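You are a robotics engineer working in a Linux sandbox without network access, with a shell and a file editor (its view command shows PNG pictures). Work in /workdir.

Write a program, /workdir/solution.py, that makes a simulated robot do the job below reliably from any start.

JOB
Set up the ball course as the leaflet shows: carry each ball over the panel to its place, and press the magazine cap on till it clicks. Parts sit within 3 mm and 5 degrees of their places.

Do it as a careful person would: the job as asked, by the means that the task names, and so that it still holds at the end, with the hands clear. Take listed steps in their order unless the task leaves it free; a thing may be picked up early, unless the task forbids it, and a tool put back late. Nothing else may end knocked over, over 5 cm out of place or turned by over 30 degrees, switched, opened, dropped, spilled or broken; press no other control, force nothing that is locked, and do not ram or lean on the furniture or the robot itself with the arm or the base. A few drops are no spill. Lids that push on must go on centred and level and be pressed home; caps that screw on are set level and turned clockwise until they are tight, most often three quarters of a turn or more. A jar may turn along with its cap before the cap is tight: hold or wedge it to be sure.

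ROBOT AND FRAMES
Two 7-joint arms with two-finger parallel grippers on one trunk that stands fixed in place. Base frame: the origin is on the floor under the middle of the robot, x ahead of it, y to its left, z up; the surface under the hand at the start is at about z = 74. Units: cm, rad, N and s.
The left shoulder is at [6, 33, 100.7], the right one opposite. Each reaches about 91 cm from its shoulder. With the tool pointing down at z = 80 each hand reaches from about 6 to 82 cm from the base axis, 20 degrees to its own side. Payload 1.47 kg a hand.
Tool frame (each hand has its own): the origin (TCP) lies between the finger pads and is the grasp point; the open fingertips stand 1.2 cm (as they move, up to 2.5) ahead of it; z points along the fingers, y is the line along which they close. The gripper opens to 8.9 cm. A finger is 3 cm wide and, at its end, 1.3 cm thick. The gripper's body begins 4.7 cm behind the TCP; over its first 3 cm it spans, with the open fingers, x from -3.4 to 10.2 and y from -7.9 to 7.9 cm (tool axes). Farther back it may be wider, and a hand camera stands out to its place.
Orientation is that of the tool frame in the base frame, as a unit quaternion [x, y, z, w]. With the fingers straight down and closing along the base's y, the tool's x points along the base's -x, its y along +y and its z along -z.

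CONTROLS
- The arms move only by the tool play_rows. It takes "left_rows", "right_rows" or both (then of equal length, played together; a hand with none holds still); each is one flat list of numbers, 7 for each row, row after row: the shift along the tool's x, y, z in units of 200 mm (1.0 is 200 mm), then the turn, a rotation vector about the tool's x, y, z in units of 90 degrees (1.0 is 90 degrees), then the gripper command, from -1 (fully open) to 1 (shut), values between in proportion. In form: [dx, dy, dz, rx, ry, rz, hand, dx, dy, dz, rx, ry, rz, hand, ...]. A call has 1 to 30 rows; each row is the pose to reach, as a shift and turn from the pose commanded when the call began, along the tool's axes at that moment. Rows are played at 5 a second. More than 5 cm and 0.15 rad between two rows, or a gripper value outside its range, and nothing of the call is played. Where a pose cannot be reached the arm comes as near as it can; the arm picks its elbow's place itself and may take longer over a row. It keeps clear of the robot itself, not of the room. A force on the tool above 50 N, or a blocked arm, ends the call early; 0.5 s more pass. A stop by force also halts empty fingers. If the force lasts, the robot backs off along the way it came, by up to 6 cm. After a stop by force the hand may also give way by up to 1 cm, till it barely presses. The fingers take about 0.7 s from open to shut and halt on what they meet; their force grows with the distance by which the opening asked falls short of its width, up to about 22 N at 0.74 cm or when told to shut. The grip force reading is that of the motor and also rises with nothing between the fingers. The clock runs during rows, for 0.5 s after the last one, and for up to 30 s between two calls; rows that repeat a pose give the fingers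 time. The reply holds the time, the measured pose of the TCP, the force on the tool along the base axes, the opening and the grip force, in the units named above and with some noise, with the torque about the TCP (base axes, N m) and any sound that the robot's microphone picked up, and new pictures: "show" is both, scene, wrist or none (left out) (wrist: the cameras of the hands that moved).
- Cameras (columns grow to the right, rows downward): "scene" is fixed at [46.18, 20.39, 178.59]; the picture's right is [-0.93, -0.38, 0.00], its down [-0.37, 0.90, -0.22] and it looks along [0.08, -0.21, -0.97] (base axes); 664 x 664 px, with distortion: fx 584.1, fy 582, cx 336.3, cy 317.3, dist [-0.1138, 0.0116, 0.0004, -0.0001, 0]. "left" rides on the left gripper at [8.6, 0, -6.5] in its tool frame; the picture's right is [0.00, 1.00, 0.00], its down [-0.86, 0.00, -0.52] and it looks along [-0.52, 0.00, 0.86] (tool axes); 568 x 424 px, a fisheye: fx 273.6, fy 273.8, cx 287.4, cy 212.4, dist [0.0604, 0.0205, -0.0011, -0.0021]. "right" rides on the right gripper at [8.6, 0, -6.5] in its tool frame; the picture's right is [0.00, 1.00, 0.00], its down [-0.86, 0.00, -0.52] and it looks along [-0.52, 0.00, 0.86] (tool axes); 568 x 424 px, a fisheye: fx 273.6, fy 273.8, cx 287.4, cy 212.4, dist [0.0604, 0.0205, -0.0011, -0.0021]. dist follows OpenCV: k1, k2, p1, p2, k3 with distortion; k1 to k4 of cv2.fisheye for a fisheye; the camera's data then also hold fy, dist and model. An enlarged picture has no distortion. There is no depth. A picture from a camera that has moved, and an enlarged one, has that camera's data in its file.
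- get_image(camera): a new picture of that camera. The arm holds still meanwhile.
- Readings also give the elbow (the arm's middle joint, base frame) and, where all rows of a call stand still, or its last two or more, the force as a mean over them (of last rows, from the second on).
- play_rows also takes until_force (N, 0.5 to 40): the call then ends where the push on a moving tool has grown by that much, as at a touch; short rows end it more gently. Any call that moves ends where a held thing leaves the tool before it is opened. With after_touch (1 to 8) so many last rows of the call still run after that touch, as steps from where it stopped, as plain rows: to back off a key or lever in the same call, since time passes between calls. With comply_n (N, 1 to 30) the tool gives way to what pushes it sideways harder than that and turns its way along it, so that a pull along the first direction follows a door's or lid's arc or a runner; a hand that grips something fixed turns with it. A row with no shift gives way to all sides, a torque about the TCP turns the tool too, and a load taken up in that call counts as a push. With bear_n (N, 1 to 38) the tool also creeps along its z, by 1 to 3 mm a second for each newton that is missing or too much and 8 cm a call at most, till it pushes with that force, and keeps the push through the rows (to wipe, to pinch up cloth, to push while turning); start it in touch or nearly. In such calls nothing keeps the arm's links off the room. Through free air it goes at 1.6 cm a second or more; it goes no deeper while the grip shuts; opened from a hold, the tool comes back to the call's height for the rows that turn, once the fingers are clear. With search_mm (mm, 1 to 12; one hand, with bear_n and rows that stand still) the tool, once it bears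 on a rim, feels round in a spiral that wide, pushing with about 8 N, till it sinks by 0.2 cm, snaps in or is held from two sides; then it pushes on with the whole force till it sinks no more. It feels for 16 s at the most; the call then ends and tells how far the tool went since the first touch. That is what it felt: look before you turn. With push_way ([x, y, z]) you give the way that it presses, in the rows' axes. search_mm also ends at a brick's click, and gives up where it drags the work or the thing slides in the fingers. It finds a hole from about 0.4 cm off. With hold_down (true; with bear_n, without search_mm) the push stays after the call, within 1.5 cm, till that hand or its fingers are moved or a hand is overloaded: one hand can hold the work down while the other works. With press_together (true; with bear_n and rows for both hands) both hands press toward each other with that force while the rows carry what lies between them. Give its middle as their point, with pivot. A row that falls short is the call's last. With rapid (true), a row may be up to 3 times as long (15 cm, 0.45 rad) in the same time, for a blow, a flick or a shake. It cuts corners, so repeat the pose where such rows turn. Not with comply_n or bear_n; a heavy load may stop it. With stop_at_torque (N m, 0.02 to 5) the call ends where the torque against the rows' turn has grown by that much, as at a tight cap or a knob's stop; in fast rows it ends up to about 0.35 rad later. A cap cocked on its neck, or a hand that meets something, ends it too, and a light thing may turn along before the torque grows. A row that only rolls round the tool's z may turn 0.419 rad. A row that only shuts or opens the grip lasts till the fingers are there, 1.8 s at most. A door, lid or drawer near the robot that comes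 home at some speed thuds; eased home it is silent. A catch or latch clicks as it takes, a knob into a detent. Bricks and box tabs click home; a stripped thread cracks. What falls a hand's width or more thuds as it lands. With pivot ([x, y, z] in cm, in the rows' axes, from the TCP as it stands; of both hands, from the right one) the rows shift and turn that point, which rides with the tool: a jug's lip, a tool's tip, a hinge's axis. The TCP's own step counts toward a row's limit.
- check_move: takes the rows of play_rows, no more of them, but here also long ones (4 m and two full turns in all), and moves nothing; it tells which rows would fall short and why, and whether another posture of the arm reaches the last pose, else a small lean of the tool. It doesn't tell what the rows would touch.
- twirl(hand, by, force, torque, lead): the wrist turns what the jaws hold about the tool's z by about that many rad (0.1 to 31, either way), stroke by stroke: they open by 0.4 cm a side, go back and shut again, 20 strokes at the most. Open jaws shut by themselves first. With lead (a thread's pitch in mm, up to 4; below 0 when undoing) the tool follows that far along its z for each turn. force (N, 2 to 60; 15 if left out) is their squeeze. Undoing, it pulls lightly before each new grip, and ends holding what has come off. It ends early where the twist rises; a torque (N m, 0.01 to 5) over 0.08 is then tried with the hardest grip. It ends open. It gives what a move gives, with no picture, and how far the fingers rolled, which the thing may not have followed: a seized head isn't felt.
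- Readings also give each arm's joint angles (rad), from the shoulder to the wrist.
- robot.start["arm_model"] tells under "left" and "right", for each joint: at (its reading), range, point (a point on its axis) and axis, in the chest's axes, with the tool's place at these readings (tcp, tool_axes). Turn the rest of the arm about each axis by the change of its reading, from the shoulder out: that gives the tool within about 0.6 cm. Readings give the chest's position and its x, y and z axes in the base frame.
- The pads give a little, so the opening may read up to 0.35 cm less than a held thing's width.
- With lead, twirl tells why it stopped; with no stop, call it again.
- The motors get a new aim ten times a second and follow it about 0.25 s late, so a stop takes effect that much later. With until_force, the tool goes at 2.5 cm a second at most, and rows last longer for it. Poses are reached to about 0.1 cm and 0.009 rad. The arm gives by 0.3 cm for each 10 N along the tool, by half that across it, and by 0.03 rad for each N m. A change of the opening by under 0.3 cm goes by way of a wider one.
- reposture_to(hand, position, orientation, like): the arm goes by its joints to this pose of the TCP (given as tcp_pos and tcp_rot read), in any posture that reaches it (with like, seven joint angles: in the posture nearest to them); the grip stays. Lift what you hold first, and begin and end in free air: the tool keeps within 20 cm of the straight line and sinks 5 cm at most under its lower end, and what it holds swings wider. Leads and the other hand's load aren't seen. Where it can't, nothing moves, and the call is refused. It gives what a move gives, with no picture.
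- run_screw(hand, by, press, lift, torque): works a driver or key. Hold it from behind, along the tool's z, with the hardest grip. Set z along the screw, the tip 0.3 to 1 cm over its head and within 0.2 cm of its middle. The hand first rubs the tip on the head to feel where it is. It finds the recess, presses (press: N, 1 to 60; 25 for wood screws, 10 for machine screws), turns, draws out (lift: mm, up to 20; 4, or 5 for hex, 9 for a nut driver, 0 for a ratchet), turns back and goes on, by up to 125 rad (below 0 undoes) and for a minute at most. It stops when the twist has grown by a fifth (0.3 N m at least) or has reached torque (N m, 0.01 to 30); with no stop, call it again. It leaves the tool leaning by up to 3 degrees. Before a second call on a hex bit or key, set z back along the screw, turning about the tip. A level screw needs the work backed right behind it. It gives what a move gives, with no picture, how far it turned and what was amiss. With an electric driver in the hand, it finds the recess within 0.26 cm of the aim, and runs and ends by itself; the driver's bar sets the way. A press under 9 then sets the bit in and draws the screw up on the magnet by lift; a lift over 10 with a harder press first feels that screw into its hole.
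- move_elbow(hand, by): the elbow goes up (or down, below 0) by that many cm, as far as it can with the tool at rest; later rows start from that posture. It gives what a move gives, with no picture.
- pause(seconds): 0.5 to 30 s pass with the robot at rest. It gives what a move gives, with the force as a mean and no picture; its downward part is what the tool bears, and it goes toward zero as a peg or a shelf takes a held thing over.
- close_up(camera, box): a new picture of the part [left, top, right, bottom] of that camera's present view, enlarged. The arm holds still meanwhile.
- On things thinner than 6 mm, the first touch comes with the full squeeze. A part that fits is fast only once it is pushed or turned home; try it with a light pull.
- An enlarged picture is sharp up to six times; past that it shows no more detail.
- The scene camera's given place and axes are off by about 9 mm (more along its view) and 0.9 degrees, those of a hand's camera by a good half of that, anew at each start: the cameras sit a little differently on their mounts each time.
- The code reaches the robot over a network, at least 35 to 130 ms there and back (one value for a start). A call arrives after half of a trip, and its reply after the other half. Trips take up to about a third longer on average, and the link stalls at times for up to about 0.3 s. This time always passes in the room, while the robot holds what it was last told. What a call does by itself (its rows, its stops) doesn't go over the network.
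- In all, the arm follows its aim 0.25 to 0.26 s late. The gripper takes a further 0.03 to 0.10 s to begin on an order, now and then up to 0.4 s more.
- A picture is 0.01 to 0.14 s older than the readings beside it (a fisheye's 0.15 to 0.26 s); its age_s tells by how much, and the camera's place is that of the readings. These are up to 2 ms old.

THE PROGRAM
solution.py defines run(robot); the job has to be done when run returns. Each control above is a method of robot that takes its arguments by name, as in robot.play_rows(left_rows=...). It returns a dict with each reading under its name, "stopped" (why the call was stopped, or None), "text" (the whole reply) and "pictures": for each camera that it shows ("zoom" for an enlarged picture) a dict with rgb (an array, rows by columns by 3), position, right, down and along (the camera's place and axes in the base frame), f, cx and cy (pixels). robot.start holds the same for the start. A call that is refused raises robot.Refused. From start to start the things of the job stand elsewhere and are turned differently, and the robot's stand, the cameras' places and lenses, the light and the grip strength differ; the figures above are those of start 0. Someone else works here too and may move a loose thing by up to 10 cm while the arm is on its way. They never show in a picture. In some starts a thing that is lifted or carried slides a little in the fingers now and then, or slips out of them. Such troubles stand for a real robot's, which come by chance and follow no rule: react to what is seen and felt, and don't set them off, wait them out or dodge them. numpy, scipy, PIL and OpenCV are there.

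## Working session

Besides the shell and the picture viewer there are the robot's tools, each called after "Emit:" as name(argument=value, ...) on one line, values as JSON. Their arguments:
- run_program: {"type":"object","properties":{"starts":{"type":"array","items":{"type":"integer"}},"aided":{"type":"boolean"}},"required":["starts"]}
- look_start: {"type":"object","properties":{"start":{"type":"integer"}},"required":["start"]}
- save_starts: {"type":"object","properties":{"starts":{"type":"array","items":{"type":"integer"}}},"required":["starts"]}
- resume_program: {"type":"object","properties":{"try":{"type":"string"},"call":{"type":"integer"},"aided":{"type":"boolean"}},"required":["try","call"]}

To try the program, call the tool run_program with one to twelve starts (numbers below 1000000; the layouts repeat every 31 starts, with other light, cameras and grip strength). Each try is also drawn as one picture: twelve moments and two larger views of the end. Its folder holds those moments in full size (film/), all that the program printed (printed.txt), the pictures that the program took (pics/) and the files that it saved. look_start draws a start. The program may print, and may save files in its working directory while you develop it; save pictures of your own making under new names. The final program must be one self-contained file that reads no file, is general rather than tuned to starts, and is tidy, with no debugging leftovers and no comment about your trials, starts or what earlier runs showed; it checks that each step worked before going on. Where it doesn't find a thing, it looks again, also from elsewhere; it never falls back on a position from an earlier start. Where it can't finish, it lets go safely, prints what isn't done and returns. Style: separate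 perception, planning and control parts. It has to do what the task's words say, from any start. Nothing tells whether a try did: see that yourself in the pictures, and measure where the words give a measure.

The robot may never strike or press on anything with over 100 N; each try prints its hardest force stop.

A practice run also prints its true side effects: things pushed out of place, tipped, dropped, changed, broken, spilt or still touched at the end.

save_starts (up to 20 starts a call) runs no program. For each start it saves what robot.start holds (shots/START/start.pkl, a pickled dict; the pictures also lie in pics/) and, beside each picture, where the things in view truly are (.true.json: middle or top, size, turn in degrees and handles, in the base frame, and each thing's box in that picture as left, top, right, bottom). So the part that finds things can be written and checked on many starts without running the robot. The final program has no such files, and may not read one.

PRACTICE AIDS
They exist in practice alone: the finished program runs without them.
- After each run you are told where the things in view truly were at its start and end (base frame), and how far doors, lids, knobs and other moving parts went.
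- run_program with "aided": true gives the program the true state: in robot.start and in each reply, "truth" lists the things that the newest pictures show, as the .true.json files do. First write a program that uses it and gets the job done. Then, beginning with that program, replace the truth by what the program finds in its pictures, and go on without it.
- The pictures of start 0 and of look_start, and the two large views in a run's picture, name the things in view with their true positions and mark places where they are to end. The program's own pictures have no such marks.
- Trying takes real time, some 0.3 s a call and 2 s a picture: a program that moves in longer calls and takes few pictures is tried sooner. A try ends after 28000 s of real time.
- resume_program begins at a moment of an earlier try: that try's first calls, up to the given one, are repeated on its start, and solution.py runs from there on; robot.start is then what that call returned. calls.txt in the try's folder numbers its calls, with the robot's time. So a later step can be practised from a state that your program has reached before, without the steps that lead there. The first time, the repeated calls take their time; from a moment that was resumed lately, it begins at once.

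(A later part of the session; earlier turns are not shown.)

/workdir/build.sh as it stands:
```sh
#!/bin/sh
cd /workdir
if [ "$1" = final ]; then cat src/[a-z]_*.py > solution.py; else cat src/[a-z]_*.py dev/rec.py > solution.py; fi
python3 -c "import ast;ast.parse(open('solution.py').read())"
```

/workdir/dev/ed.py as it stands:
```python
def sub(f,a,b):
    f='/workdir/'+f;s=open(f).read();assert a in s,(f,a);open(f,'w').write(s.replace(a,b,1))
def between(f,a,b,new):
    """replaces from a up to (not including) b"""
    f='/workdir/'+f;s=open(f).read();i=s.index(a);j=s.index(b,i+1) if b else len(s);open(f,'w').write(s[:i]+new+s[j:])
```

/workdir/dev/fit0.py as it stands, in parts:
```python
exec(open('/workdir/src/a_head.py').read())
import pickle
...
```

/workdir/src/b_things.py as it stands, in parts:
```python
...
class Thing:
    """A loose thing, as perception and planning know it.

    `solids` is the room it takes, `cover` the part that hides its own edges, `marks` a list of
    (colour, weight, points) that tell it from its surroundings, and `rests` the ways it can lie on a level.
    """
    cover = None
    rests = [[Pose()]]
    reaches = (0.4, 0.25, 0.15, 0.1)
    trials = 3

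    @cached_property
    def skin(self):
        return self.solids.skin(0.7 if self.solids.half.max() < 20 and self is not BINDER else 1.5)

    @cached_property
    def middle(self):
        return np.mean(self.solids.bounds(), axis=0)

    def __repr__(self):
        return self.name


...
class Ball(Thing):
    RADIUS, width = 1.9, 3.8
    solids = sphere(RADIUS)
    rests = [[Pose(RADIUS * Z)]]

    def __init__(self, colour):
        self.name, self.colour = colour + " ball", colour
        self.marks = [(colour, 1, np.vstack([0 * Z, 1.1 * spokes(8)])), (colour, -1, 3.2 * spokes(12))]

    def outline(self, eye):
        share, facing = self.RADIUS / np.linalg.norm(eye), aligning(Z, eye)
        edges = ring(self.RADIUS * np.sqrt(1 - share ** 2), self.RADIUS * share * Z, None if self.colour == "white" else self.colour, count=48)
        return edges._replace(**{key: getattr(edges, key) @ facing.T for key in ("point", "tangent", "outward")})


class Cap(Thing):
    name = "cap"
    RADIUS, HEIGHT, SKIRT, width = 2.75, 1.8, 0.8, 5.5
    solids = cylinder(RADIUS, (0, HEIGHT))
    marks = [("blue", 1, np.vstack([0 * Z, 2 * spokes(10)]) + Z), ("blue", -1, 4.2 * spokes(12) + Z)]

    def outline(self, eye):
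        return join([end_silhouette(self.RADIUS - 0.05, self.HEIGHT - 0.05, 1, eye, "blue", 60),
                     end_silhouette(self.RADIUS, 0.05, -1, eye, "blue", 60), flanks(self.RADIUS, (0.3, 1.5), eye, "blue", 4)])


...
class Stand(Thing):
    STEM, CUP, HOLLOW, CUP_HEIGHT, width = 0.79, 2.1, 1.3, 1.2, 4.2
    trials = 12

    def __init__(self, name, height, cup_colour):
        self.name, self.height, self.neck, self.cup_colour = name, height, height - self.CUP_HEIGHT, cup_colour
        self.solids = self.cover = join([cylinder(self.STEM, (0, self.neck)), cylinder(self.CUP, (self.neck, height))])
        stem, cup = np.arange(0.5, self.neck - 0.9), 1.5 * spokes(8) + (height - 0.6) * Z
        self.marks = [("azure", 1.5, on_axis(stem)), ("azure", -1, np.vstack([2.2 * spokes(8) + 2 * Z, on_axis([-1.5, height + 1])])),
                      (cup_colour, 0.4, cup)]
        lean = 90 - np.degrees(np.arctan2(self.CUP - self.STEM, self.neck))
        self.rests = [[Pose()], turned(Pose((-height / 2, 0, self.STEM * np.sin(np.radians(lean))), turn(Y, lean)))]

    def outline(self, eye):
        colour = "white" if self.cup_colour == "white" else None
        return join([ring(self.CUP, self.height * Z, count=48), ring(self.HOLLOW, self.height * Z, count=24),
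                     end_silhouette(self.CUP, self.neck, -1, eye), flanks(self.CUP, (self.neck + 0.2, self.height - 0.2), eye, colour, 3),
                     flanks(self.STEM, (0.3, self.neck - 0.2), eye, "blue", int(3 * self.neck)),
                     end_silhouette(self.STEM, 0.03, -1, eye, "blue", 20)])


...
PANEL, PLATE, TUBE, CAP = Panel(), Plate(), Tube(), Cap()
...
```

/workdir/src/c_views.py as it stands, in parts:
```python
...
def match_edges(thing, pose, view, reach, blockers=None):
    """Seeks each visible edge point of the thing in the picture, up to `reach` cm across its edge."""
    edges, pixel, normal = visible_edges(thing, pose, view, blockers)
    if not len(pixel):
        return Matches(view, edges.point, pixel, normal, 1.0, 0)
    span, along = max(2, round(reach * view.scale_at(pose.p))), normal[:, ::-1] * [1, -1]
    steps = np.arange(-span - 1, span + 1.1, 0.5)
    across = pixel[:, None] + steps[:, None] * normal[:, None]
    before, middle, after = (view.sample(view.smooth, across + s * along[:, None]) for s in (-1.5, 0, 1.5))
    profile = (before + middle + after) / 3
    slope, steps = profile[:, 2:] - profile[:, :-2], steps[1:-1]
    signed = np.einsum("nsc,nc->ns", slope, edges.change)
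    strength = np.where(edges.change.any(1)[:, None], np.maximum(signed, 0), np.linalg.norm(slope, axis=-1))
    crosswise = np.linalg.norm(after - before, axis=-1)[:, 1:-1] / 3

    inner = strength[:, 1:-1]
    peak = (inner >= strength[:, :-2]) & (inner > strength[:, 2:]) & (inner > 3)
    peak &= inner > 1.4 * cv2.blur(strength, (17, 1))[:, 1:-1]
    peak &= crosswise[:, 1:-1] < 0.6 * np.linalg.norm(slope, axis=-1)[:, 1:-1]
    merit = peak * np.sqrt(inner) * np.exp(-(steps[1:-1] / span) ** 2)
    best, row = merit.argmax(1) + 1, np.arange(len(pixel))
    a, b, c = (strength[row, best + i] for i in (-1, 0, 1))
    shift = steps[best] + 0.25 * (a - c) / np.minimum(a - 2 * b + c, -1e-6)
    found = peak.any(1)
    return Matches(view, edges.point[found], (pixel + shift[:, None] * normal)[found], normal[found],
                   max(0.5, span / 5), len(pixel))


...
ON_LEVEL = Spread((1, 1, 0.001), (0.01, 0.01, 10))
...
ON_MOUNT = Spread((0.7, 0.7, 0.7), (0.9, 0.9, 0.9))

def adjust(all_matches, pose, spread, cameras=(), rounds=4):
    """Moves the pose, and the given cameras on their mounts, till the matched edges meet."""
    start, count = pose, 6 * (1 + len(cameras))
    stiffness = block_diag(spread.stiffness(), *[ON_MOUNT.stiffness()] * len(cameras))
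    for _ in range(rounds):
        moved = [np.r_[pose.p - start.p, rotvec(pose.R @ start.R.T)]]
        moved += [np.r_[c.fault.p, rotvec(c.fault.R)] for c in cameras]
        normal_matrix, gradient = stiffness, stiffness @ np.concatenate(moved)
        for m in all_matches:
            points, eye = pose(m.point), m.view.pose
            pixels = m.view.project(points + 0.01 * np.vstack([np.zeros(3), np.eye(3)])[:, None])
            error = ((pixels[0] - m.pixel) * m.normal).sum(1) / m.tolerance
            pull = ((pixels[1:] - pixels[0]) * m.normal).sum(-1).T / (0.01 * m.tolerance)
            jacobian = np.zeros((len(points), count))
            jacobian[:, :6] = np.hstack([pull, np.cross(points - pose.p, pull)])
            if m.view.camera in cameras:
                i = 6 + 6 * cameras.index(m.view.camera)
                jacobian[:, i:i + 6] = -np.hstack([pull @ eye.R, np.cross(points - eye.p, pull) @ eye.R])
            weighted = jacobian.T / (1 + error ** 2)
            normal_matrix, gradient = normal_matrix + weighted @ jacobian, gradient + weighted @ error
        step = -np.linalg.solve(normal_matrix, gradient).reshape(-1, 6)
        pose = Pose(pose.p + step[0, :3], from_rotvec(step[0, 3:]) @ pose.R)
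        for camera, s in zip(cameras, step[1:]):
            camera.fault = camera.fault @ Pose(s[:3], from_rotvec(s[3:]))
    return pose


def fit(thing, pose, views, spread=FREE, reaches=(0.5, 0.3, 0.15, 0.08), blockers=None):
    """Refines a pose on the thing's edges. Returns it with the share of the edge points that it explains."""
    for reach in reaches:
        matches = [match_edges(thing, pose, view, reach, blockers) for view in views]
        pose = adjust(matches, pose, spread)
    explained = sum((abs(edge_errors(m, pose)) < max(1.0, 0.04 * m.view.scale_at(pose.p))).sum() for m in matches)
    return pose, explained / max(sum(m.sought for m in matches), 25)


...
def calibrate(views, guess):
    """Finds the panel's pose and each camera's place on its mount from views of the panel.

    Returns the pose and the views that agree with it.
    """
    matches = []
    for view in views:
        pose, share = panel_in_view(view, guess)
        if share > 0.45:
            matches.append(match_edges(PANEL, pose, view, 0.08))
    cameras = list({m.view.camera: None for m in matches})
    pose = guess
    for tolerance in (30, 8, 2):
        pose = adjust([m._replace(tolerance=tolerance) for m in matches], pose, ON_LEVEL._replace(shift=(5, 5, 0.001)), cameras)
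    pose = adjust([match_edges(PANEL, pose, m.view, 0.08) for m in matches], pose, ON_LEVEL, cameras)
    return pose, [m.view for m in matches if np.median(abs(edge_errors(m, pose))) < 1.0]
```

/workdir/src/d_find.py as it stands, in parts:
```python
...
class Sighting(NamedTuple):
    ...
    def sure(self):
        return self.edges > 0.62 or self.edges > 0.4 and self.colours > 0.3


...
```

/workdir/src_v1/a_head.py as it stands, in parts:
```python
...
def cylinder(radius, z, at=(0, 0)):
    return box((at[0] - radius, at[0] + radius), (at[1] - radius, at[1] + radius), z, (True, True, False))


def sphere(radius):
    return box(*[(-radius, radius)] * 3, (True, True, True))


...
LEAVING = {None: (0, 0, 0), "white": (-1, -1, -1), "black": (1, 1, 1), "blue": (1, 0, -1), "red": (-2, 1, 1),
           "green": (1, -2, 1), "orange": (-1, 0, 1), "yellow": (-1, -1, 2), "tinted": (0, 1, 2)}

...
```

View /workdir/v/a.png

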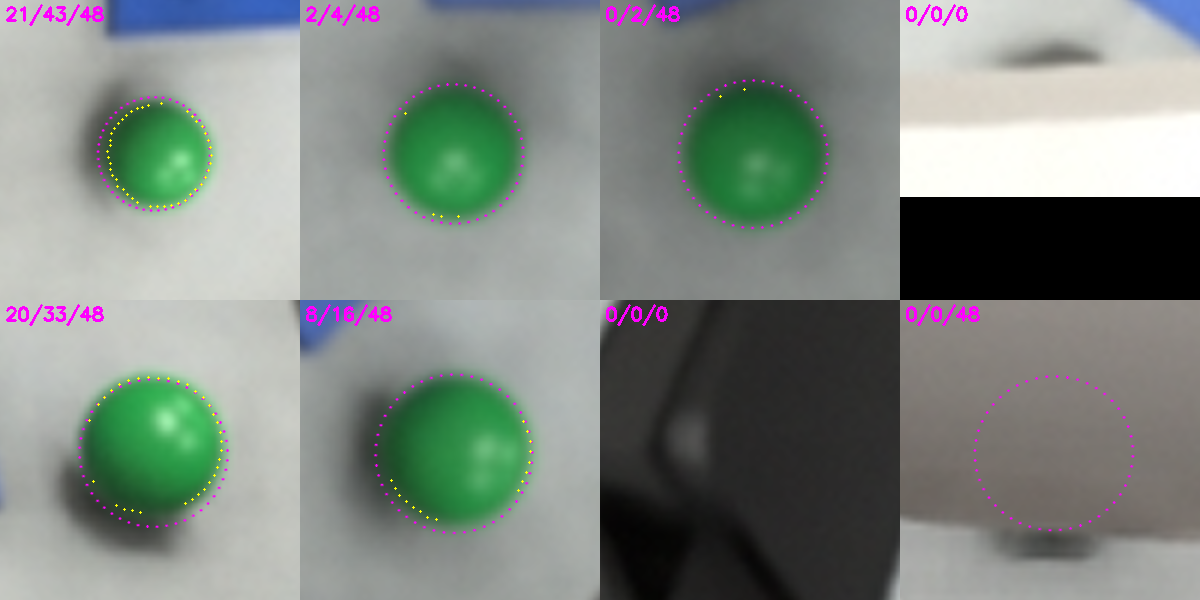

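```bash
cd /workdir/dev && python3 - <<'E'
from ed import *
sub('src/c_views.py','steps = np.arange(-span - 1, span + 1.1, 0.5)','steps = np.arange(-span - 5, span + 5.1, 0.5)')
sub('src/c_views.py','''    peak = (inner >= strength[:, :-2]) & (inner > strength[:, 2:]) & (inner > 3)
    peak &= inner > 1.4 * cv2.blur(strength, (17, 1))[:, 1:-1]
''','''    peak = (inner >= strength[:, :-2]) & (inner > strength[:, 2:]) & (abs(steps[1:-1]) <= span)
    peak &= inner > np.maximum(3, 1.3 * cv2.blur(strength, (21, 1))[:, 1:-1])
''')
E
export OMP_NUM_THREADS=1 OPENBLAS_NUM_THREADS=1
(timeout 560 python3 t5.py 0 8 > /tmp/l1.txt 2>&1 &) ; timeout 560 python3 t5.py 8 15 > /tmp/l2.txt 2>&1; sleep 25; cat /tmp/l1.txt /tmp/l2.txt; cat t9.py
```

```text
31 24s leaf 77/71|bind 88/44|ball 74/99|hurd 83/92|part 61/59|tube 63/63|tall 90/86|shor 69/133|cap 91/100|blac 98/68|whit 95/76|red  59/99 E0.22|oran 95/96|gree 90/99
36 21s leaf 78/65|bind 90/45|ball 75/93|hurd 78/82|part 65/38|tube 66/52|tall 76/61|shor 77/68|cap 90/99|blac 96/81|whit 87/77|red  94/95|oran 98/89|gree 60/89
44 21s leaf 73/64|bind 88/44|ball 73/93|hurd 81/89|part 67/44|tube 67/96|tall 77/94|shor 88/62|cap 82/98|blac 98/70|whit 82/85|red  97/93|oran 99/73|gree 65/95
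48 25s leaf 72/71|bind 84/42|ball 66/96|hurd 73/99|part 55/56|tube 74/91|tall 77/90|shor 67/73|cap 80/99|blac 77/73|whit 82/85|red  71/99|oran 78/92|gree 47/96
62 30s leaf 77/70|bind 83/42|ball 75/98|hurd 84/83|part 57/56|tube 62/58|tall 82/82|shor 62/126|cap 85/99|blac 95/77|whit 88/61|red  75/89|oran 97/95|gree 93/89
63 25s leaf 72/66|bind 84/45|ball 70/90|hurd 82/73|part 62/51|tube 79/99|tall 82/101|shor 76/90|cap 94/94 E0.22|blac 100/57|whit 93/82|red  96/90|oran 87/89|gree 85/98
64 24s leaf 75/67|bind 72/44|ball 73/88|hurd 74/75|part 63/45|tube 62/83|tall 82/104|shor 82/78|cap 84/100|blac 97/68|whit 72/69|red  91/78|oran 99/94|gree 93/96
65 24s leaf 74/71|bind 75/31 E0.35|ball 68/94|hurd 78/91|part 61/50|tube 70/97|tall 86/93|shor 75/44|cap 91/98 E0.22|blac 68/81|whit 87/77|red  91/73|oran 81/86|gree 57/60
66 23s leaf 71/68|bind 84/43|ball 65/93|hurd 76/90|part 58/39|tube 66/85|tall 83/80|shor 79/71|cap 86/94|blac 77/86|whit 92/86|red  70/97|oran 97/99|green ball: NONE
67 23s leaf 79/67|bind 85/41|ball 76/97|hurd 78/84|part 58/46|tube 60/45|tall 76/65|shor 70/62|cap 91/99|blac 95/72|whit 91/82|red  96/97|oran 95/92|gree 63/96
68 26s leaf 67/60|bind 53/30|ball 50/81|hurd 71/87|part 51/50|tube 59/63|tall 75/97|shor 65/83|cap 62/87|blac 70/67|whit 88/75|red  93/79|oran 47/72|gree 55/77
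69 23s leaf 69/63|bind 82/47|ball 70/93|hurd 77/91|part 61/43|tube 64/73|tall 81/89|shor 73/51|cap 63/94|blac 89/78|whit 59/71|red  94/86 E0.21|oran 74/97|gree 57/96
70 26s leaf 73/68|bind 78/43|ball 60/93|hurd 79/98|part 56/50|tube 71/79|tall 82/93|shor 63/35|cap 67/100|blac 96/71|whit 89/89|red  79/98|oran 100/81|gree 65/98
71 27s leaf 73/66|bind 81/38|ball 69/97|hurd 77/94|part 58/55|tube 65/65|tall 77/97|shor 65/109|cap 89/90|blac 94/31|whit 88/63|red  91/70|oran 98/96|gree 93/99
72 24s leaf 72/68|bind 83/44|ball 72/95|hurd 75/97|part 61/45|tube 76/97|tall 81/76|shor 79/43|cap 88/100|blac 95/65|whit 81/87|red  96/97|oran 99/92|gree 84/55
from common import *
rng=np.random.default_rng(0)
for run in runs('013*'):
    for c in cases(run,'measure_grip'):
        if c.thing is PLATE: continue
        v=c.view;t=c.true(c.thing,v.tool.p);g=c.grip
        g=g.shifted(v.tool.inverse()(t['centre'])*[1,0,1]-g(mid(c.thing))*[1,0,1])
        out=[]
        for d in (np.zeros(3),np.array([0,0,0.7]),rng.normal(size=3)*[.5,0,.5]):
            t0=time.time();s=c.table.examine_held(c.thing,g.shifted(d),[v]);e=c.terr(c.thing,s.pose,v.tool.p)
            out.append((round(s.edges,2),round(float(np.linalg.norm(e)),1)))
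        if max(o[1] for o in out)>1.5 or min(o[0] for o in out)<0.6: print(run[4:],c.n,c.thing,out,'%.1fs'%(time.time()-t0))
```

```bash
cd /workdir/dev && python3 t13.py 66 'green ball'
```

```text
  ex 1 [ 48.   -23.45  75.9 ] -> [ 47.97 -23.52  75.9 ] 0.06 1.0 (2.42,) 0.04
```

View /workdir/v/a.png

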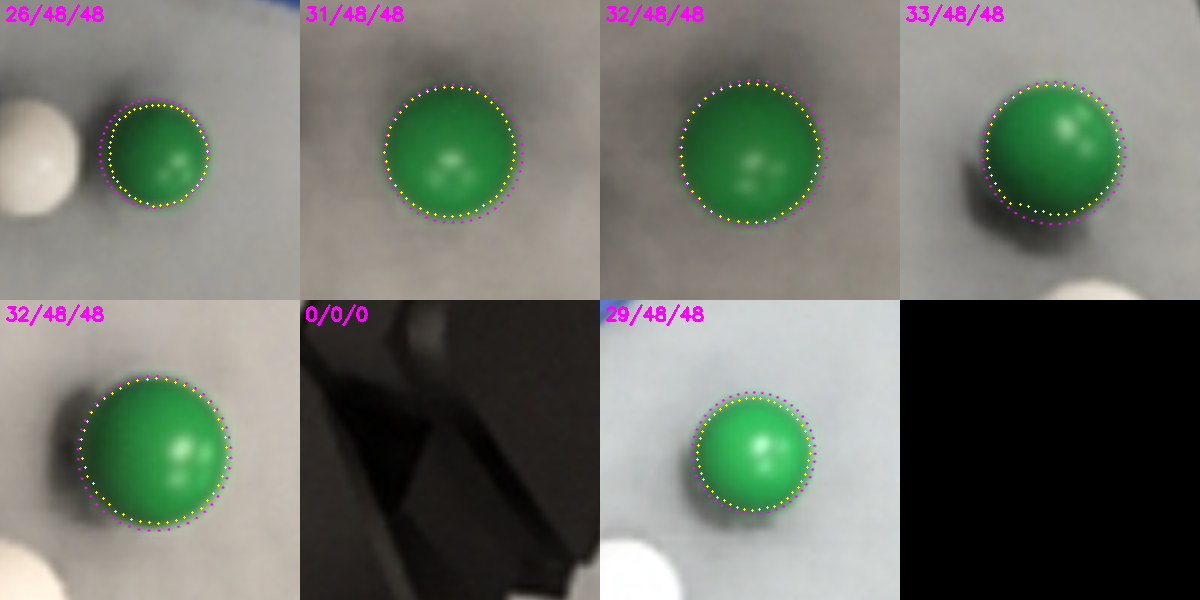

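```bash
cd /workdir/dev && python3 - <<'E'
from ed import *
sub('src/c_views.py','def adjust(all_matches, pose, spread, cameras=(), rounds=4):','def adjust(all_matches, pose, stiffness, cameras=(), rounds=4):')
sub('src/c_views.py','stiffness = block_diag(spread.stiffness(), *[ON_MOUNT','stiffness = block_diag(stiffness, *[ON_MOUNT')
sub('src/c_views.py','''    for reach in reaches:
        matches = [match_edges(thing, pose, view, reach, blockers) for view in views]
        pose = adjust(matches, pose, spread)
''','''    spin = pose.R[:, thing.round_about]
    stiffness = spread.stiffness() + block_diag(np.zeros((3, 3)), 1e6 * spin @ spin.T)
    for reach in reaches:
        matches = [match_edges(thing, pose, view, reach, blockers) for view in views]
        pose = adjust(matches, pose, stiffness)
''')
sub('src/c_views.py','''    pose = guess
    for tolerance in (30, 8, 2):
        pose = adjust([m._replace(tolerance=tolerance) for m in matches], pose, ON_LEVEL._replace(shift=(5, 5, 0.001)), cameras)
    pose = adjust([match_edges(PANEL, pose, m.view, 0.08) for m in matches], pose, ON_LEVEL, cameras)
''','''    pose, stiffness = guess, ON_LEVEL._replace(shift=(5, 5, 0.001)).stiffness()
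    for tolerance in (30, 8, 2):
        pose = adjust([m._replace(tolerance=tolerance) for m in matches], pose, stiffness, cameras)
    pose = adjust([match_edges(PANEL, pose, m.view, 0.08) for m in matches], pose, stiffness, cameras)
''')
sub('src/b_things.py','''    solids = sphere(RADIUS)
''','''    solids, round_about = sphere(RADIUS), [0, 1, 2]
''')
sub('src/b_things.py','''    solids = cylinder(RADIUS, (0, HEIGHT))
    marks = [("blue"''','''    solids, round_about = cylinder(RADIUS, (0, HEIGHT)), [2]
    marks = [("blue"''')
sub('src/b_things.py','''    solids = cylinder(RADIUS, (0, HEIGHT))
    marks = [("azure"''','''    solids, round_about = cylinder(RADIUS, (0, HEIGHT)), [2]
    marks = [("azure"''')
sub('src/b_things.py','''    trials = 12
''','''    round_about, trials = [2], 12
''')
sub('src/a_head.py','''    cover = None
''','''    cover = None
    round_about = []
''')
sub('src/a_head.py','"green": (1, -2, 1)','"green": (2, -3, 2)')
E
export OMP_NUM_THREADS=1 OPENBLAS_NUM_THREADS=1
(timeout 560 python3 t5.py 0 8 > /tmp/l1.txt 2>&1 &) ; timeout 560 python3 t5.py 8 15 > /tmp/l2.txt 2>&1; python3 t9.py; cat /tmp/l1.txt /tmp/l2.txt; cd ..; ./build.sh
```

```text
start93 108 red ball [(0.59, 0.5), (0.59, 0.5), (0.59, 0.5)] 0.1s
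start93 138 short stand [(0.96, 0.4), (0.61, 5.3), (0.61, 5.4)] 0.6s
start93 141 short stand [(0.85, 0.4), (0.7, 5.1), (0.5, 10.9)] 0.6s
start93 148 short stand [(0.55, 8.7), (0.57, 7.9), (0.49, 8.4)] 0.5s
start93 150 short stand [(0.41, 8.1), (0.44, 9.0), (0.48, 8.5)] 0.5s
start93 156 short stand [(0.91, 0.5), (0.47, 7.2), (0.91, 0.5)] 0.6s
start96 70 black ball [(1.0, 2.1), (0.82, 4.8), (0.82, 4.8)] 0.1s
start98 53 tube [(0.63, 0.6), (0.63, 0.6), (0.28, 11.1)] 0.4s
start98 68 black ball [(0.97, 1.6), (0.97, 1.6), (0.97, 1.6)] 0.1s
start98 139 short stand [(0.68, 0.9), (0.69, 2.3), (0.7, 2.2)] 0.5s
start98 160 tall stand [(0.75, 0.4), (0.75, 0.4), (0.69, 1.6)] 0.7s
start98 191 green ball [(0.42, 0.6), (0.42, 0.6), (0.42, 0.7)] 0.1s
start99 52 tube [(0.59, 1.0), (0.59, 1.0), (0.6, 1.0)] 0.3s
start99 195 green ball [(0.42, 0.8), (0.44, 0.8), (0.44, 0.8)] 0.1s
Traceback (most recent call last):
  File "/workdir/dev/t5.py", line 15, in <module>
    p=S.find(thing,hints)
  File "/workdir/src/d_find.py", line 163, in find
    sighting = self.table.examine(thing, poses, self.views, 2.42 if len(poses) < 6 else 1.54)
  File "/workdir/src/d_find.py", line 91, in examine
    pose, edges = fit(thing, max(trials, key=lambda trial: trial[0])[1], views, spread, reaches, blockers)
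                  ~~~^^^^^^^^^^^^^^^^^^^^^^^^^^^^^^^^^^^^^^^^^^^^^^^^^^^^^^^^^^^^^^^^^^^^^^^^^^^^^^^^^^^^^
  File "/workdir/src/c_views.py", line 234, in fit
    spin = pose.R[:, thing.round_about]
                     ^^^^^^^^^^^^^^^^^
AttributeError: 'Leaflet' object has no attribute 'round_about'
Traceback (most recent call last):
  File "/workdir/dev/t5.py", line 15, in <module>
    p=S.find(thing,hints)
  File "/workdir/src/d_find.py", line 163, in find
    sighting = self.table.examine(thing, poses, self.views, 2.42 if len(poses) < 6 else 1.54)
  File "/workdir/src/d_find.py", line 91, in examine
    pose, edges = fit(thing, max(trials, key=lambda trial: trial[0])[1], views, spread, reaches, blockers)
                  ~~~^^^^^^^^^^^^^^^^^^^^^^^^^^^^^^^^^^^^^^^^^^^^^^^^^^^^^^^^^^^^^^^^^^^^^^^^^^^^^^^^^^^^^
  File "/workdir/src/c_views.py", line 234, in fit
    spin = pose.R[:, thing.round_about]
                     ^^^^^^^^^^^^^^^^^
AttributeError: 'Leaflet' object has no attribute 'round_about'Traceback (most recent call last):
  File "<stdin>", line 34, in <module>
  File "/workdir/dev/ed.py", line 2, in sub
    f='/workdir/'+f;s=open(f).read();assert a in s,(f,a);open(f,'w').write(s.replace(a,b,1))
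                                            ^^^^^^
AssertionError: ('/workdir/src/a_head.py', '    cover = None\n')
```

```bash
cd /workdir/dev && grep -n "cover = None\|\"green\": (1" ../src/*.py; python3 - <<'E'
from ed import *
sub('src/b_things.py','''    cover = None
''','''    cover = None
    round_about = []
''')
sub('src/a_head.py','"green": (1, -2, 1)','"green": (2, -3, 2)')
E
export OMP_NUM_THREADS=1 OPENBLAS_NUM_THREADS=1
(timeout 560 python3 t5.py 0 8 > /tmp/l1.txt 2>&1 &) ; timeout 560 python3 t5.py 8 15 > /tmp/l2.txt 2>&1; python3 t9.py; cat /tmp/l1.txt /tmp/l2.txt; cd ..; ./build.sh
```

```text
../src/a_head.py:172:           "green": (1, -2, 1), "orange": (-1, 0, 1), "yellow": (-1, -1, 2), "tinted": (0, 1, 2)}
../src/b_things.py:10:    cover = None
../src/d_find.py:3:HUES = {"red": (2, 14, 0.5), "orange": (27, 11, 0.55), "yellow": (48, 11, 0.35), "green": (136, 30, 0.4),
start93 108 red ball [(0.59, 0.5), (0.59, 0.5), (0.59, 0.5)] 0.1s
start93 138 short stand [(0.96, 0.4), (0.61, 5.3), (0.61, 5.4)] 0.5s
start93 141 short stand [(0.85, 0.4), (0.7, 5.1), (0.5, 10.9)] 0.5s
start93 148 short stand [(0.55, 8.7), (0.57, 7.9), (0.49, 8.4)] 0.6s
start93 150 short stand [(0.41, 8.1), (0.44, 9.0), (0.48, 8.5)] 0.5s
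start93 156 short stand [(0.91, 0.5), (0.47, 7.2), (0.91, 0.5)] 0.6s
start96 70 black ball [(1.0, 2.1), (0.82, 4.8), (0.82, 4.8)] 0.1s
start98 53 tube [(0.63, 0.6), (0.63, 0.6), (0.28, 11.1)] 0.3s
start98 68 black ball [(0.97, 1.6), (0.97, 1.6), (0.97, 1.6)] 0.1s
start98 139 short stand [(0.68, 0.9), (0.69, 2.3), (0.7, 2.2)] 0.4s
start98 160 tall stand [(0.75, 0.4), (0.75, 0.4), (0.69, 1.6)] 0.5s
start99 52 tube [(0.59, 1.0), (0.59, 1.0), (0.6, 1.0)] 0.3s
31 25s leaf 77/71|bind 88/44|ball 74/99|hurd 83/92|part 61/59|tube 61/63|tall 91/86|shor 68/133|cap 85/100|blac 90/80|whit 93/95|red  69/98|oran 94/97|gree 90/99
36 23s leaf 78/65|bind 90/45|ball 75/93|hurd 78/82|part 65/38|tube 65/49|tall 76/60|shor 78/69|cap 82/98|blac 82/79|whit 82/92|red  83/96|oran 76/92|gree 82/97
44 21s leaf 73/64|bind 88/44|ball 73/93|hurd 81/89|part 67/44|tube 65/96|tall 76/92|shor 88/62|cap 75/98|blac 90/85|whit 80/87|red  85/98|oran 92/98|gree 80/97
48 24s leaf 72/71|bind 84/42|ball 66/96|hurd 73/99|part 55/56|tube 69/91|tall 76/91|shor 67/73|cap 65/96|blac 72/83|whit 71/87|red  53/99|oran 75/98 E0.23|gree 65/97
62 30s leaf 77/70|bind 83/42|ball 75/98|hurd 84/83|part 57/56|tube 62/58|tall 82/81|shor 64/133|cap 76/98|blac 84/79|whit 86/96|red  55/99|oran 93/96|gree 68/99
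63 24s leaf 72/66|bind 84/45|ball 70/90|hurd 82/73|part 62/51|tube 79/98|tall 83/102|shor 75/89|cap 86/93 E0.24|blac 86/80|whit 87/83|red  66/98|oran 83/91|gree 67/97
64 25s leaf 75/67|bind 72/44|ball 73/88|hurd 74/75|part 63/45|tube 60/81|tall 81/104|shor 80/82|cap 82/100|blac 91/78|whit 72/72|red  85/98|oran 95/93|gree 77/96
65 25s leaf 74/71|bind 75/31 E0.35|ball 68/94|hurd 78/91|part 61/50|tube 69/97|tall 86/96|shor 73/42|cap 76/95|blac 68/78|whit 84/82|red  61/98|oran 77/87|gree 58/97
66 25s leaf 71/68|bind 84/43|ball 65/93|hurd 76/90|part 58/39|tube 65/87|tall 81/77|shor 79/70|cap 86/95|blac 77/80|whit 89/86|red  61/98|oran 67/99|gree 73/99
67 24s leaf 79/67|bind 85/41|ball 76/97|hurd 78/84|part 58/46|tube 60/45|tall 75/65|shor 70/64|cap 81/97|blac 84/78|whit 89/92|red  95/97|oran 79/92|gree 76/99
68 31s leaf 67/60|bind 53/30|ball 50/81|hurd 71/87|part 51/50|tube 60/65|tall 75/100|shor 64/83|cap 55/86|blac 64/69|whit 87/80|red  52/98|oran 47/73|gree 52/79
69 23s leaf 69/63|bind 82/47|ball 70/93|hurd 77/91|part 61/43|tube 64/72|tall 80/88|shor 72/52|cap 62/94|blac 76/86|whit 59/71|red  64/97|oran 66/96|gree 76/97
70 28s leaf 73/68|bind 78/43|ball 60/93|hurd 79/98|part 56/50|tube 69/79|tall 81/93|shor 63/34|cap 62/100|blac 81/80|whit 86/90|red  67/96 E0.22|oran 73/99|gree 70/99
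71 28s leaf 73/66|bind 81/38|ball 69/97|hurd 77/94|part 58/55|tube 64/65|tall 76/95|shor 65/104|cap 87/89|blac 71/84|whit 79/98|red  68/98|oran 95/96|gree 60/99 E0.20
72 24s leaf 72/68|bind 83/44|ball 72/95|hurd 75/97|part 61/45|tube 75/98|tall 78/76|shor 78/41|cap 85/100|blac 91/83|whit 82/87|red  75/99|oran 74/97|gree 80/96
```

```bash
cd /workdir/dev && python3 - <<'E'
from ed import *
sub('src/d_find.py','return self.edges > 0.62 or self.edges > 0.4 and self.colours > 0.3','return any(self.edges > edges and self.colours > colours for edges, colours in ((0.62, -1), (0.4, 0.3), (0.25, 0.7)))')
E
cd ..; ./build.sh
```

```text
(no output)
```

Emit:
run_program(starts=[93,94,96,97], aided=true)

```text
start 93: the program ran to its end; ended at 437 s after 222 calls; force stops 0; side effects: none; picture: runs/014_start93/film.png
truly, at the start (base frame, cm): magazine tube middle [66.1, 31.1, 80.1], turned -91.0 degrees; tall ball stand middle [53.0, 34.3, 79.4], turned -29.0 degrees; short ball stand middle [53.6, 22.7, 75.5], turned 85.0 degrees; hurdle plate middle [47.5, 8.4, 79.0], turned -89.0 degrees; practice ball middle [47.4, -15.9, 75.9], turned 104.0 degrees; practice ball middle [83.4, -13.8, 75.9], turned -177.0 degrees; practice ball middle [54.9, -17.2, 75.9], turned 60.0 degrees; practice ball middle [48.0, -4.2, 75.9], turned 62.0 degrees; practice ball middle [60.7, -44.3, 75.9], turned 19.0 degrees; magazine cap middle [82.0, 22.3, 74.9], turned 174.0 degrees; parts rack middle [47.3, 15.4, 75.3], turned -89.0 degrees; ball rack middle [61.5, -28.5, 74.5], turned -90.0 degrees
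truly, at the end (base frame, cm): magazine tube middle [66.0, 11.4, 84.0], turned -112.0 degrees; tall ball stand middle [53.0, 34.3, 79.4], turned -29.0 degrees; short ball stand middle [53.6, 22.7, 75.5], turned 85.0 degrees; hurdle plate middle [65.6, 0.1, 81.2], turned -180.0 degrees; practice ball middle [65.4, 11.5, 79.5], turned 128.0 degrees; practice ball middle [66.1, 11.4, 83.2], turned -144.0 degrees; practice ball middle [66.5, 11.3, 87.0], turned 18.0 degrees; practice ball middle [48.0, -4.2, 75.9], turned 62.0 degrees; practice ball middle [60.7, -44.3, 75.9], turned 19.0 degrees; magazine cap middle [66.7, 11.3, 90.1], turned 163.0 degrees
Setback: the arm fell short of a pose.
Setback: the white ball is no longer where it was.
Setback: the tube was not found.
Setback: the tube was not found.
Not in place: tube, black ball, white ball, red ball, cap, short stand, tall stand, orange ball, green ball
real 1066 cpu 249

start 94: the program ran to its end; ended at 430 s after 212 calls; force stops 0; side effects: none; picture: runs/014_start94/film.png
truly, at the start (base frame, cm): magazine tube middle [78.4, 20.9, 80.1], turned 93.0 degrees; tall ball stand middle [58.5, 20.0, 79.4], turned 0.0 degrees; short ball stand middle [73.9, -0.2, 77.4], turned -23.0 degrees; hurdle plate middle [40.0, 4.8, 79.0], turned -97.0 degrees; practice ball middle [37.3, -22.8, 75.9], turned 115.0 degrees; practice ball middle [41.4, -7.3, 75.9], turned 67.0 degrees; practice ball middle [67.7, -18.8, 75.9], turned -108.0 degrees; practice ball middle [47.3, -32.7, 76.4], turned -32.0 degrees; practice ball middle [45.6, -47.0, 75.9], turned 47.0 degrees; magazine cap middle [56.0, 28.1, 74.9], turned 147.0 degrees; ball rack middle [52.7, -32.6, 74.5], turned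 -93.0 degrees; parts rack middle [40.9, 11.7, 75.3], turned -97.0 degrees
truly, at the end (base frame, cm): magazine tube middle [55.5, 6.5, 83.7], turned 72.0 degrees; tall ball stand middle [58.5, 20.0, 79.4], turned 0.0 degrees; short ball stand middle [73.9, -0.2, 77.4], turned -23.0 degrees; hurdle plate middle [55.5, -4.9, 81.2], turned -180.0 degrees; practice ball middle [55.4, 6.6, 79.5], turned 132.0 degrees; practice ball middle [55.7, 6.5, 83.3], turned 63.0 degrees; practice ball middle [55.4, 6.6, 87.1], turned -86.0 degrees; practice ball middle [47.3, -32.7, 76.4], turned -32.0 degrees; practice ball middle [45.6, -47.0, 75.9], turned 47.0 degrees; magazine cap middle [55.5, 6.5, 89.9], turned 147.0 degrees; ball rack middle [52.7, -32.6, 74.5], turned -93.0 degrees
Setback: the arm fell short of a pose.
Setback: the white ball is no longer where it was.
Setback: the tube was not found.
Setback: the tube was not found.
Not in place: tube, black ball, white ball, red ball, cap, short stand, tall stand, orange ball, green ball
real 1079 cpu 299

start 96: the program ran to its end; ended at 441 s after 222 calls; force stops 0; side effects: none; picture: runs/014_start96/film.png
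truly, at the start (base frame, cm): magazine tube middle [63.7, 25.3, 80.1], turned -6.0 degrees; tall ball stand middle [39.2, 36.6, 79.4], turned 46.0 degrees; short ball stand middle [45.6, -7.4, 77.4], turned -132.0 degrees; hurdle plate middle [39.1, 19.6, 79.0], turned -115.0 degrees; practice ball middle [40.3, -30.0, 75.9], turned 165.0 degrees; practice ball middle [36.5, -2.7, 75.9], turned -146.0 degrees; practice ball middle [69.0, -10.2, 75.9], turned -99.0 degrees; practice ball middle [69.7, -27.3, 76.4], turned -91.0 degrees; practice ball middle [50.4, -37.5, 75.9], turned -15.0 degrees; magazine cap middle [60.5, 41.7, 74.9], turned -88.0 degrees; parts rack middle [42.0, 25.9, 75.3], turned -115.0 degrees
truly, at the end (base frame, cm): magazine tube middle [55.9, 16.9, 84.0], turned -23.0 degrees; tall ball stand middle [39.2, 36.6, 79.4], turned 46.0 degrees; short ball stand middle [45.6, -7.4, 77.4], turned -132.0 degrees; hurdle plate middle [55.5, 5.0, 81.2], turned 180.0 degrees; practice ball middle [55.5, 16.4, 79.5], turned -146.0 degrees; practice ball middle [55.9, 17.0, 83.2], turned -105.0 degrees; practice ball middle [56.3, 17.2, 87.0], turned -114.0 degrees; practice ball middle [69.7, -27.3, 76.4], turned -91.0 degrees; practice ball middle [50.4, -37.5, 75.9], turned -15.0 degrees; magazine cap middle [56.4, 17.4, 90.2], turned -116.0 degrees; parts rack middle [42.0, 25.9, 75.3], turned -115.0 degrees
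Setback: the arm fell short of a pose.
Setback: no hand can take the white ball to its place.
Setback: the tube was not found.
Setback: the tube was not found.
Not in place: tube, black ball, white ball, red ball, cap, short stand, tall stand, orange ball, green ball
real 1143 cpu 347

start 97: the program ran to its end; ended at 478 s after 269 calls; force stops 0; side effects: none; picture: runs/014_start97/film.png
truly, at the start (base frame, cm): magazine tube middle [79.5, 11.6, 80.1], turned 157.0 degrees; tall ball stand middle [55.0, 12.5, 79.4], turned 88.0 degrees; short ball stand middle [48.9, 34.2, 77.4], turned -89.0 degrees; hurdle plate middle [45.5, -1.2, 79.0], turned -94.0 degrees; practice ball middle [55.1, -11.0, 75.9], turned 21.0 degrees; practice ball middle [48.3, -17.0, 75.9], turned 57.0 degrees; practice ball middle [71.6, -39.4, 76.4], turned 9.0 degrees; practice ball middle [48.0, -23.5, 75.9], turned -3.0 degrees; practice ball middle [77.2, -12.2, 75.9], turned 121.0 degrees; magazine cap middle [54.5, 25.6, 74.9], turned -126.0 degrees; parts rack middle [46.0, 5.8, 75.3], turned -94.0 degrees; ball rack middle [63.3, -32.1, 74.5], turned -103.0 degrees
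truly, at the end (base frame, cm): magazine tube middle [66.0, 11.3, 84.0], turned 157.0 degrees; tall ball stand middle [55.0, 12.5, 79.4], turned 88.0 degrees; short ball stand middle [48.9, 34.2, 77.4], turned -89.0 degrees; hurdle plate middle [65.4, 0.1, 81.2], turned 180.0 degrees; practice ball middle [65.4, 11.6, 79.5], turned -92.0 degrees; practice ball middle [66.0, 11.2, 83.2], turned 88.0 degrees; practice ball middle [66.5, 11.2, 87.0], turned 76.0 degrees; practice ball middle [48.0, -23.5, 75.9], turned -3.0 degrees; practice ball middle [47.5, -44.0, 75.9], turned 110.0 degrees; magazine cap middle [66.7, 11.1, 90.1], turned -151.0 degrees
Setback: the arm fell short of a pose.
Setback: the white ball is no longer where it was.
Setback: no hand can take the tube to its place.
Setback: no hand can take the tube to its place.
Not in place: tube, black ball, white ball, red ball, cap, short stand, tall stand, orange ball, green ball
real 1224 cpu 342
```

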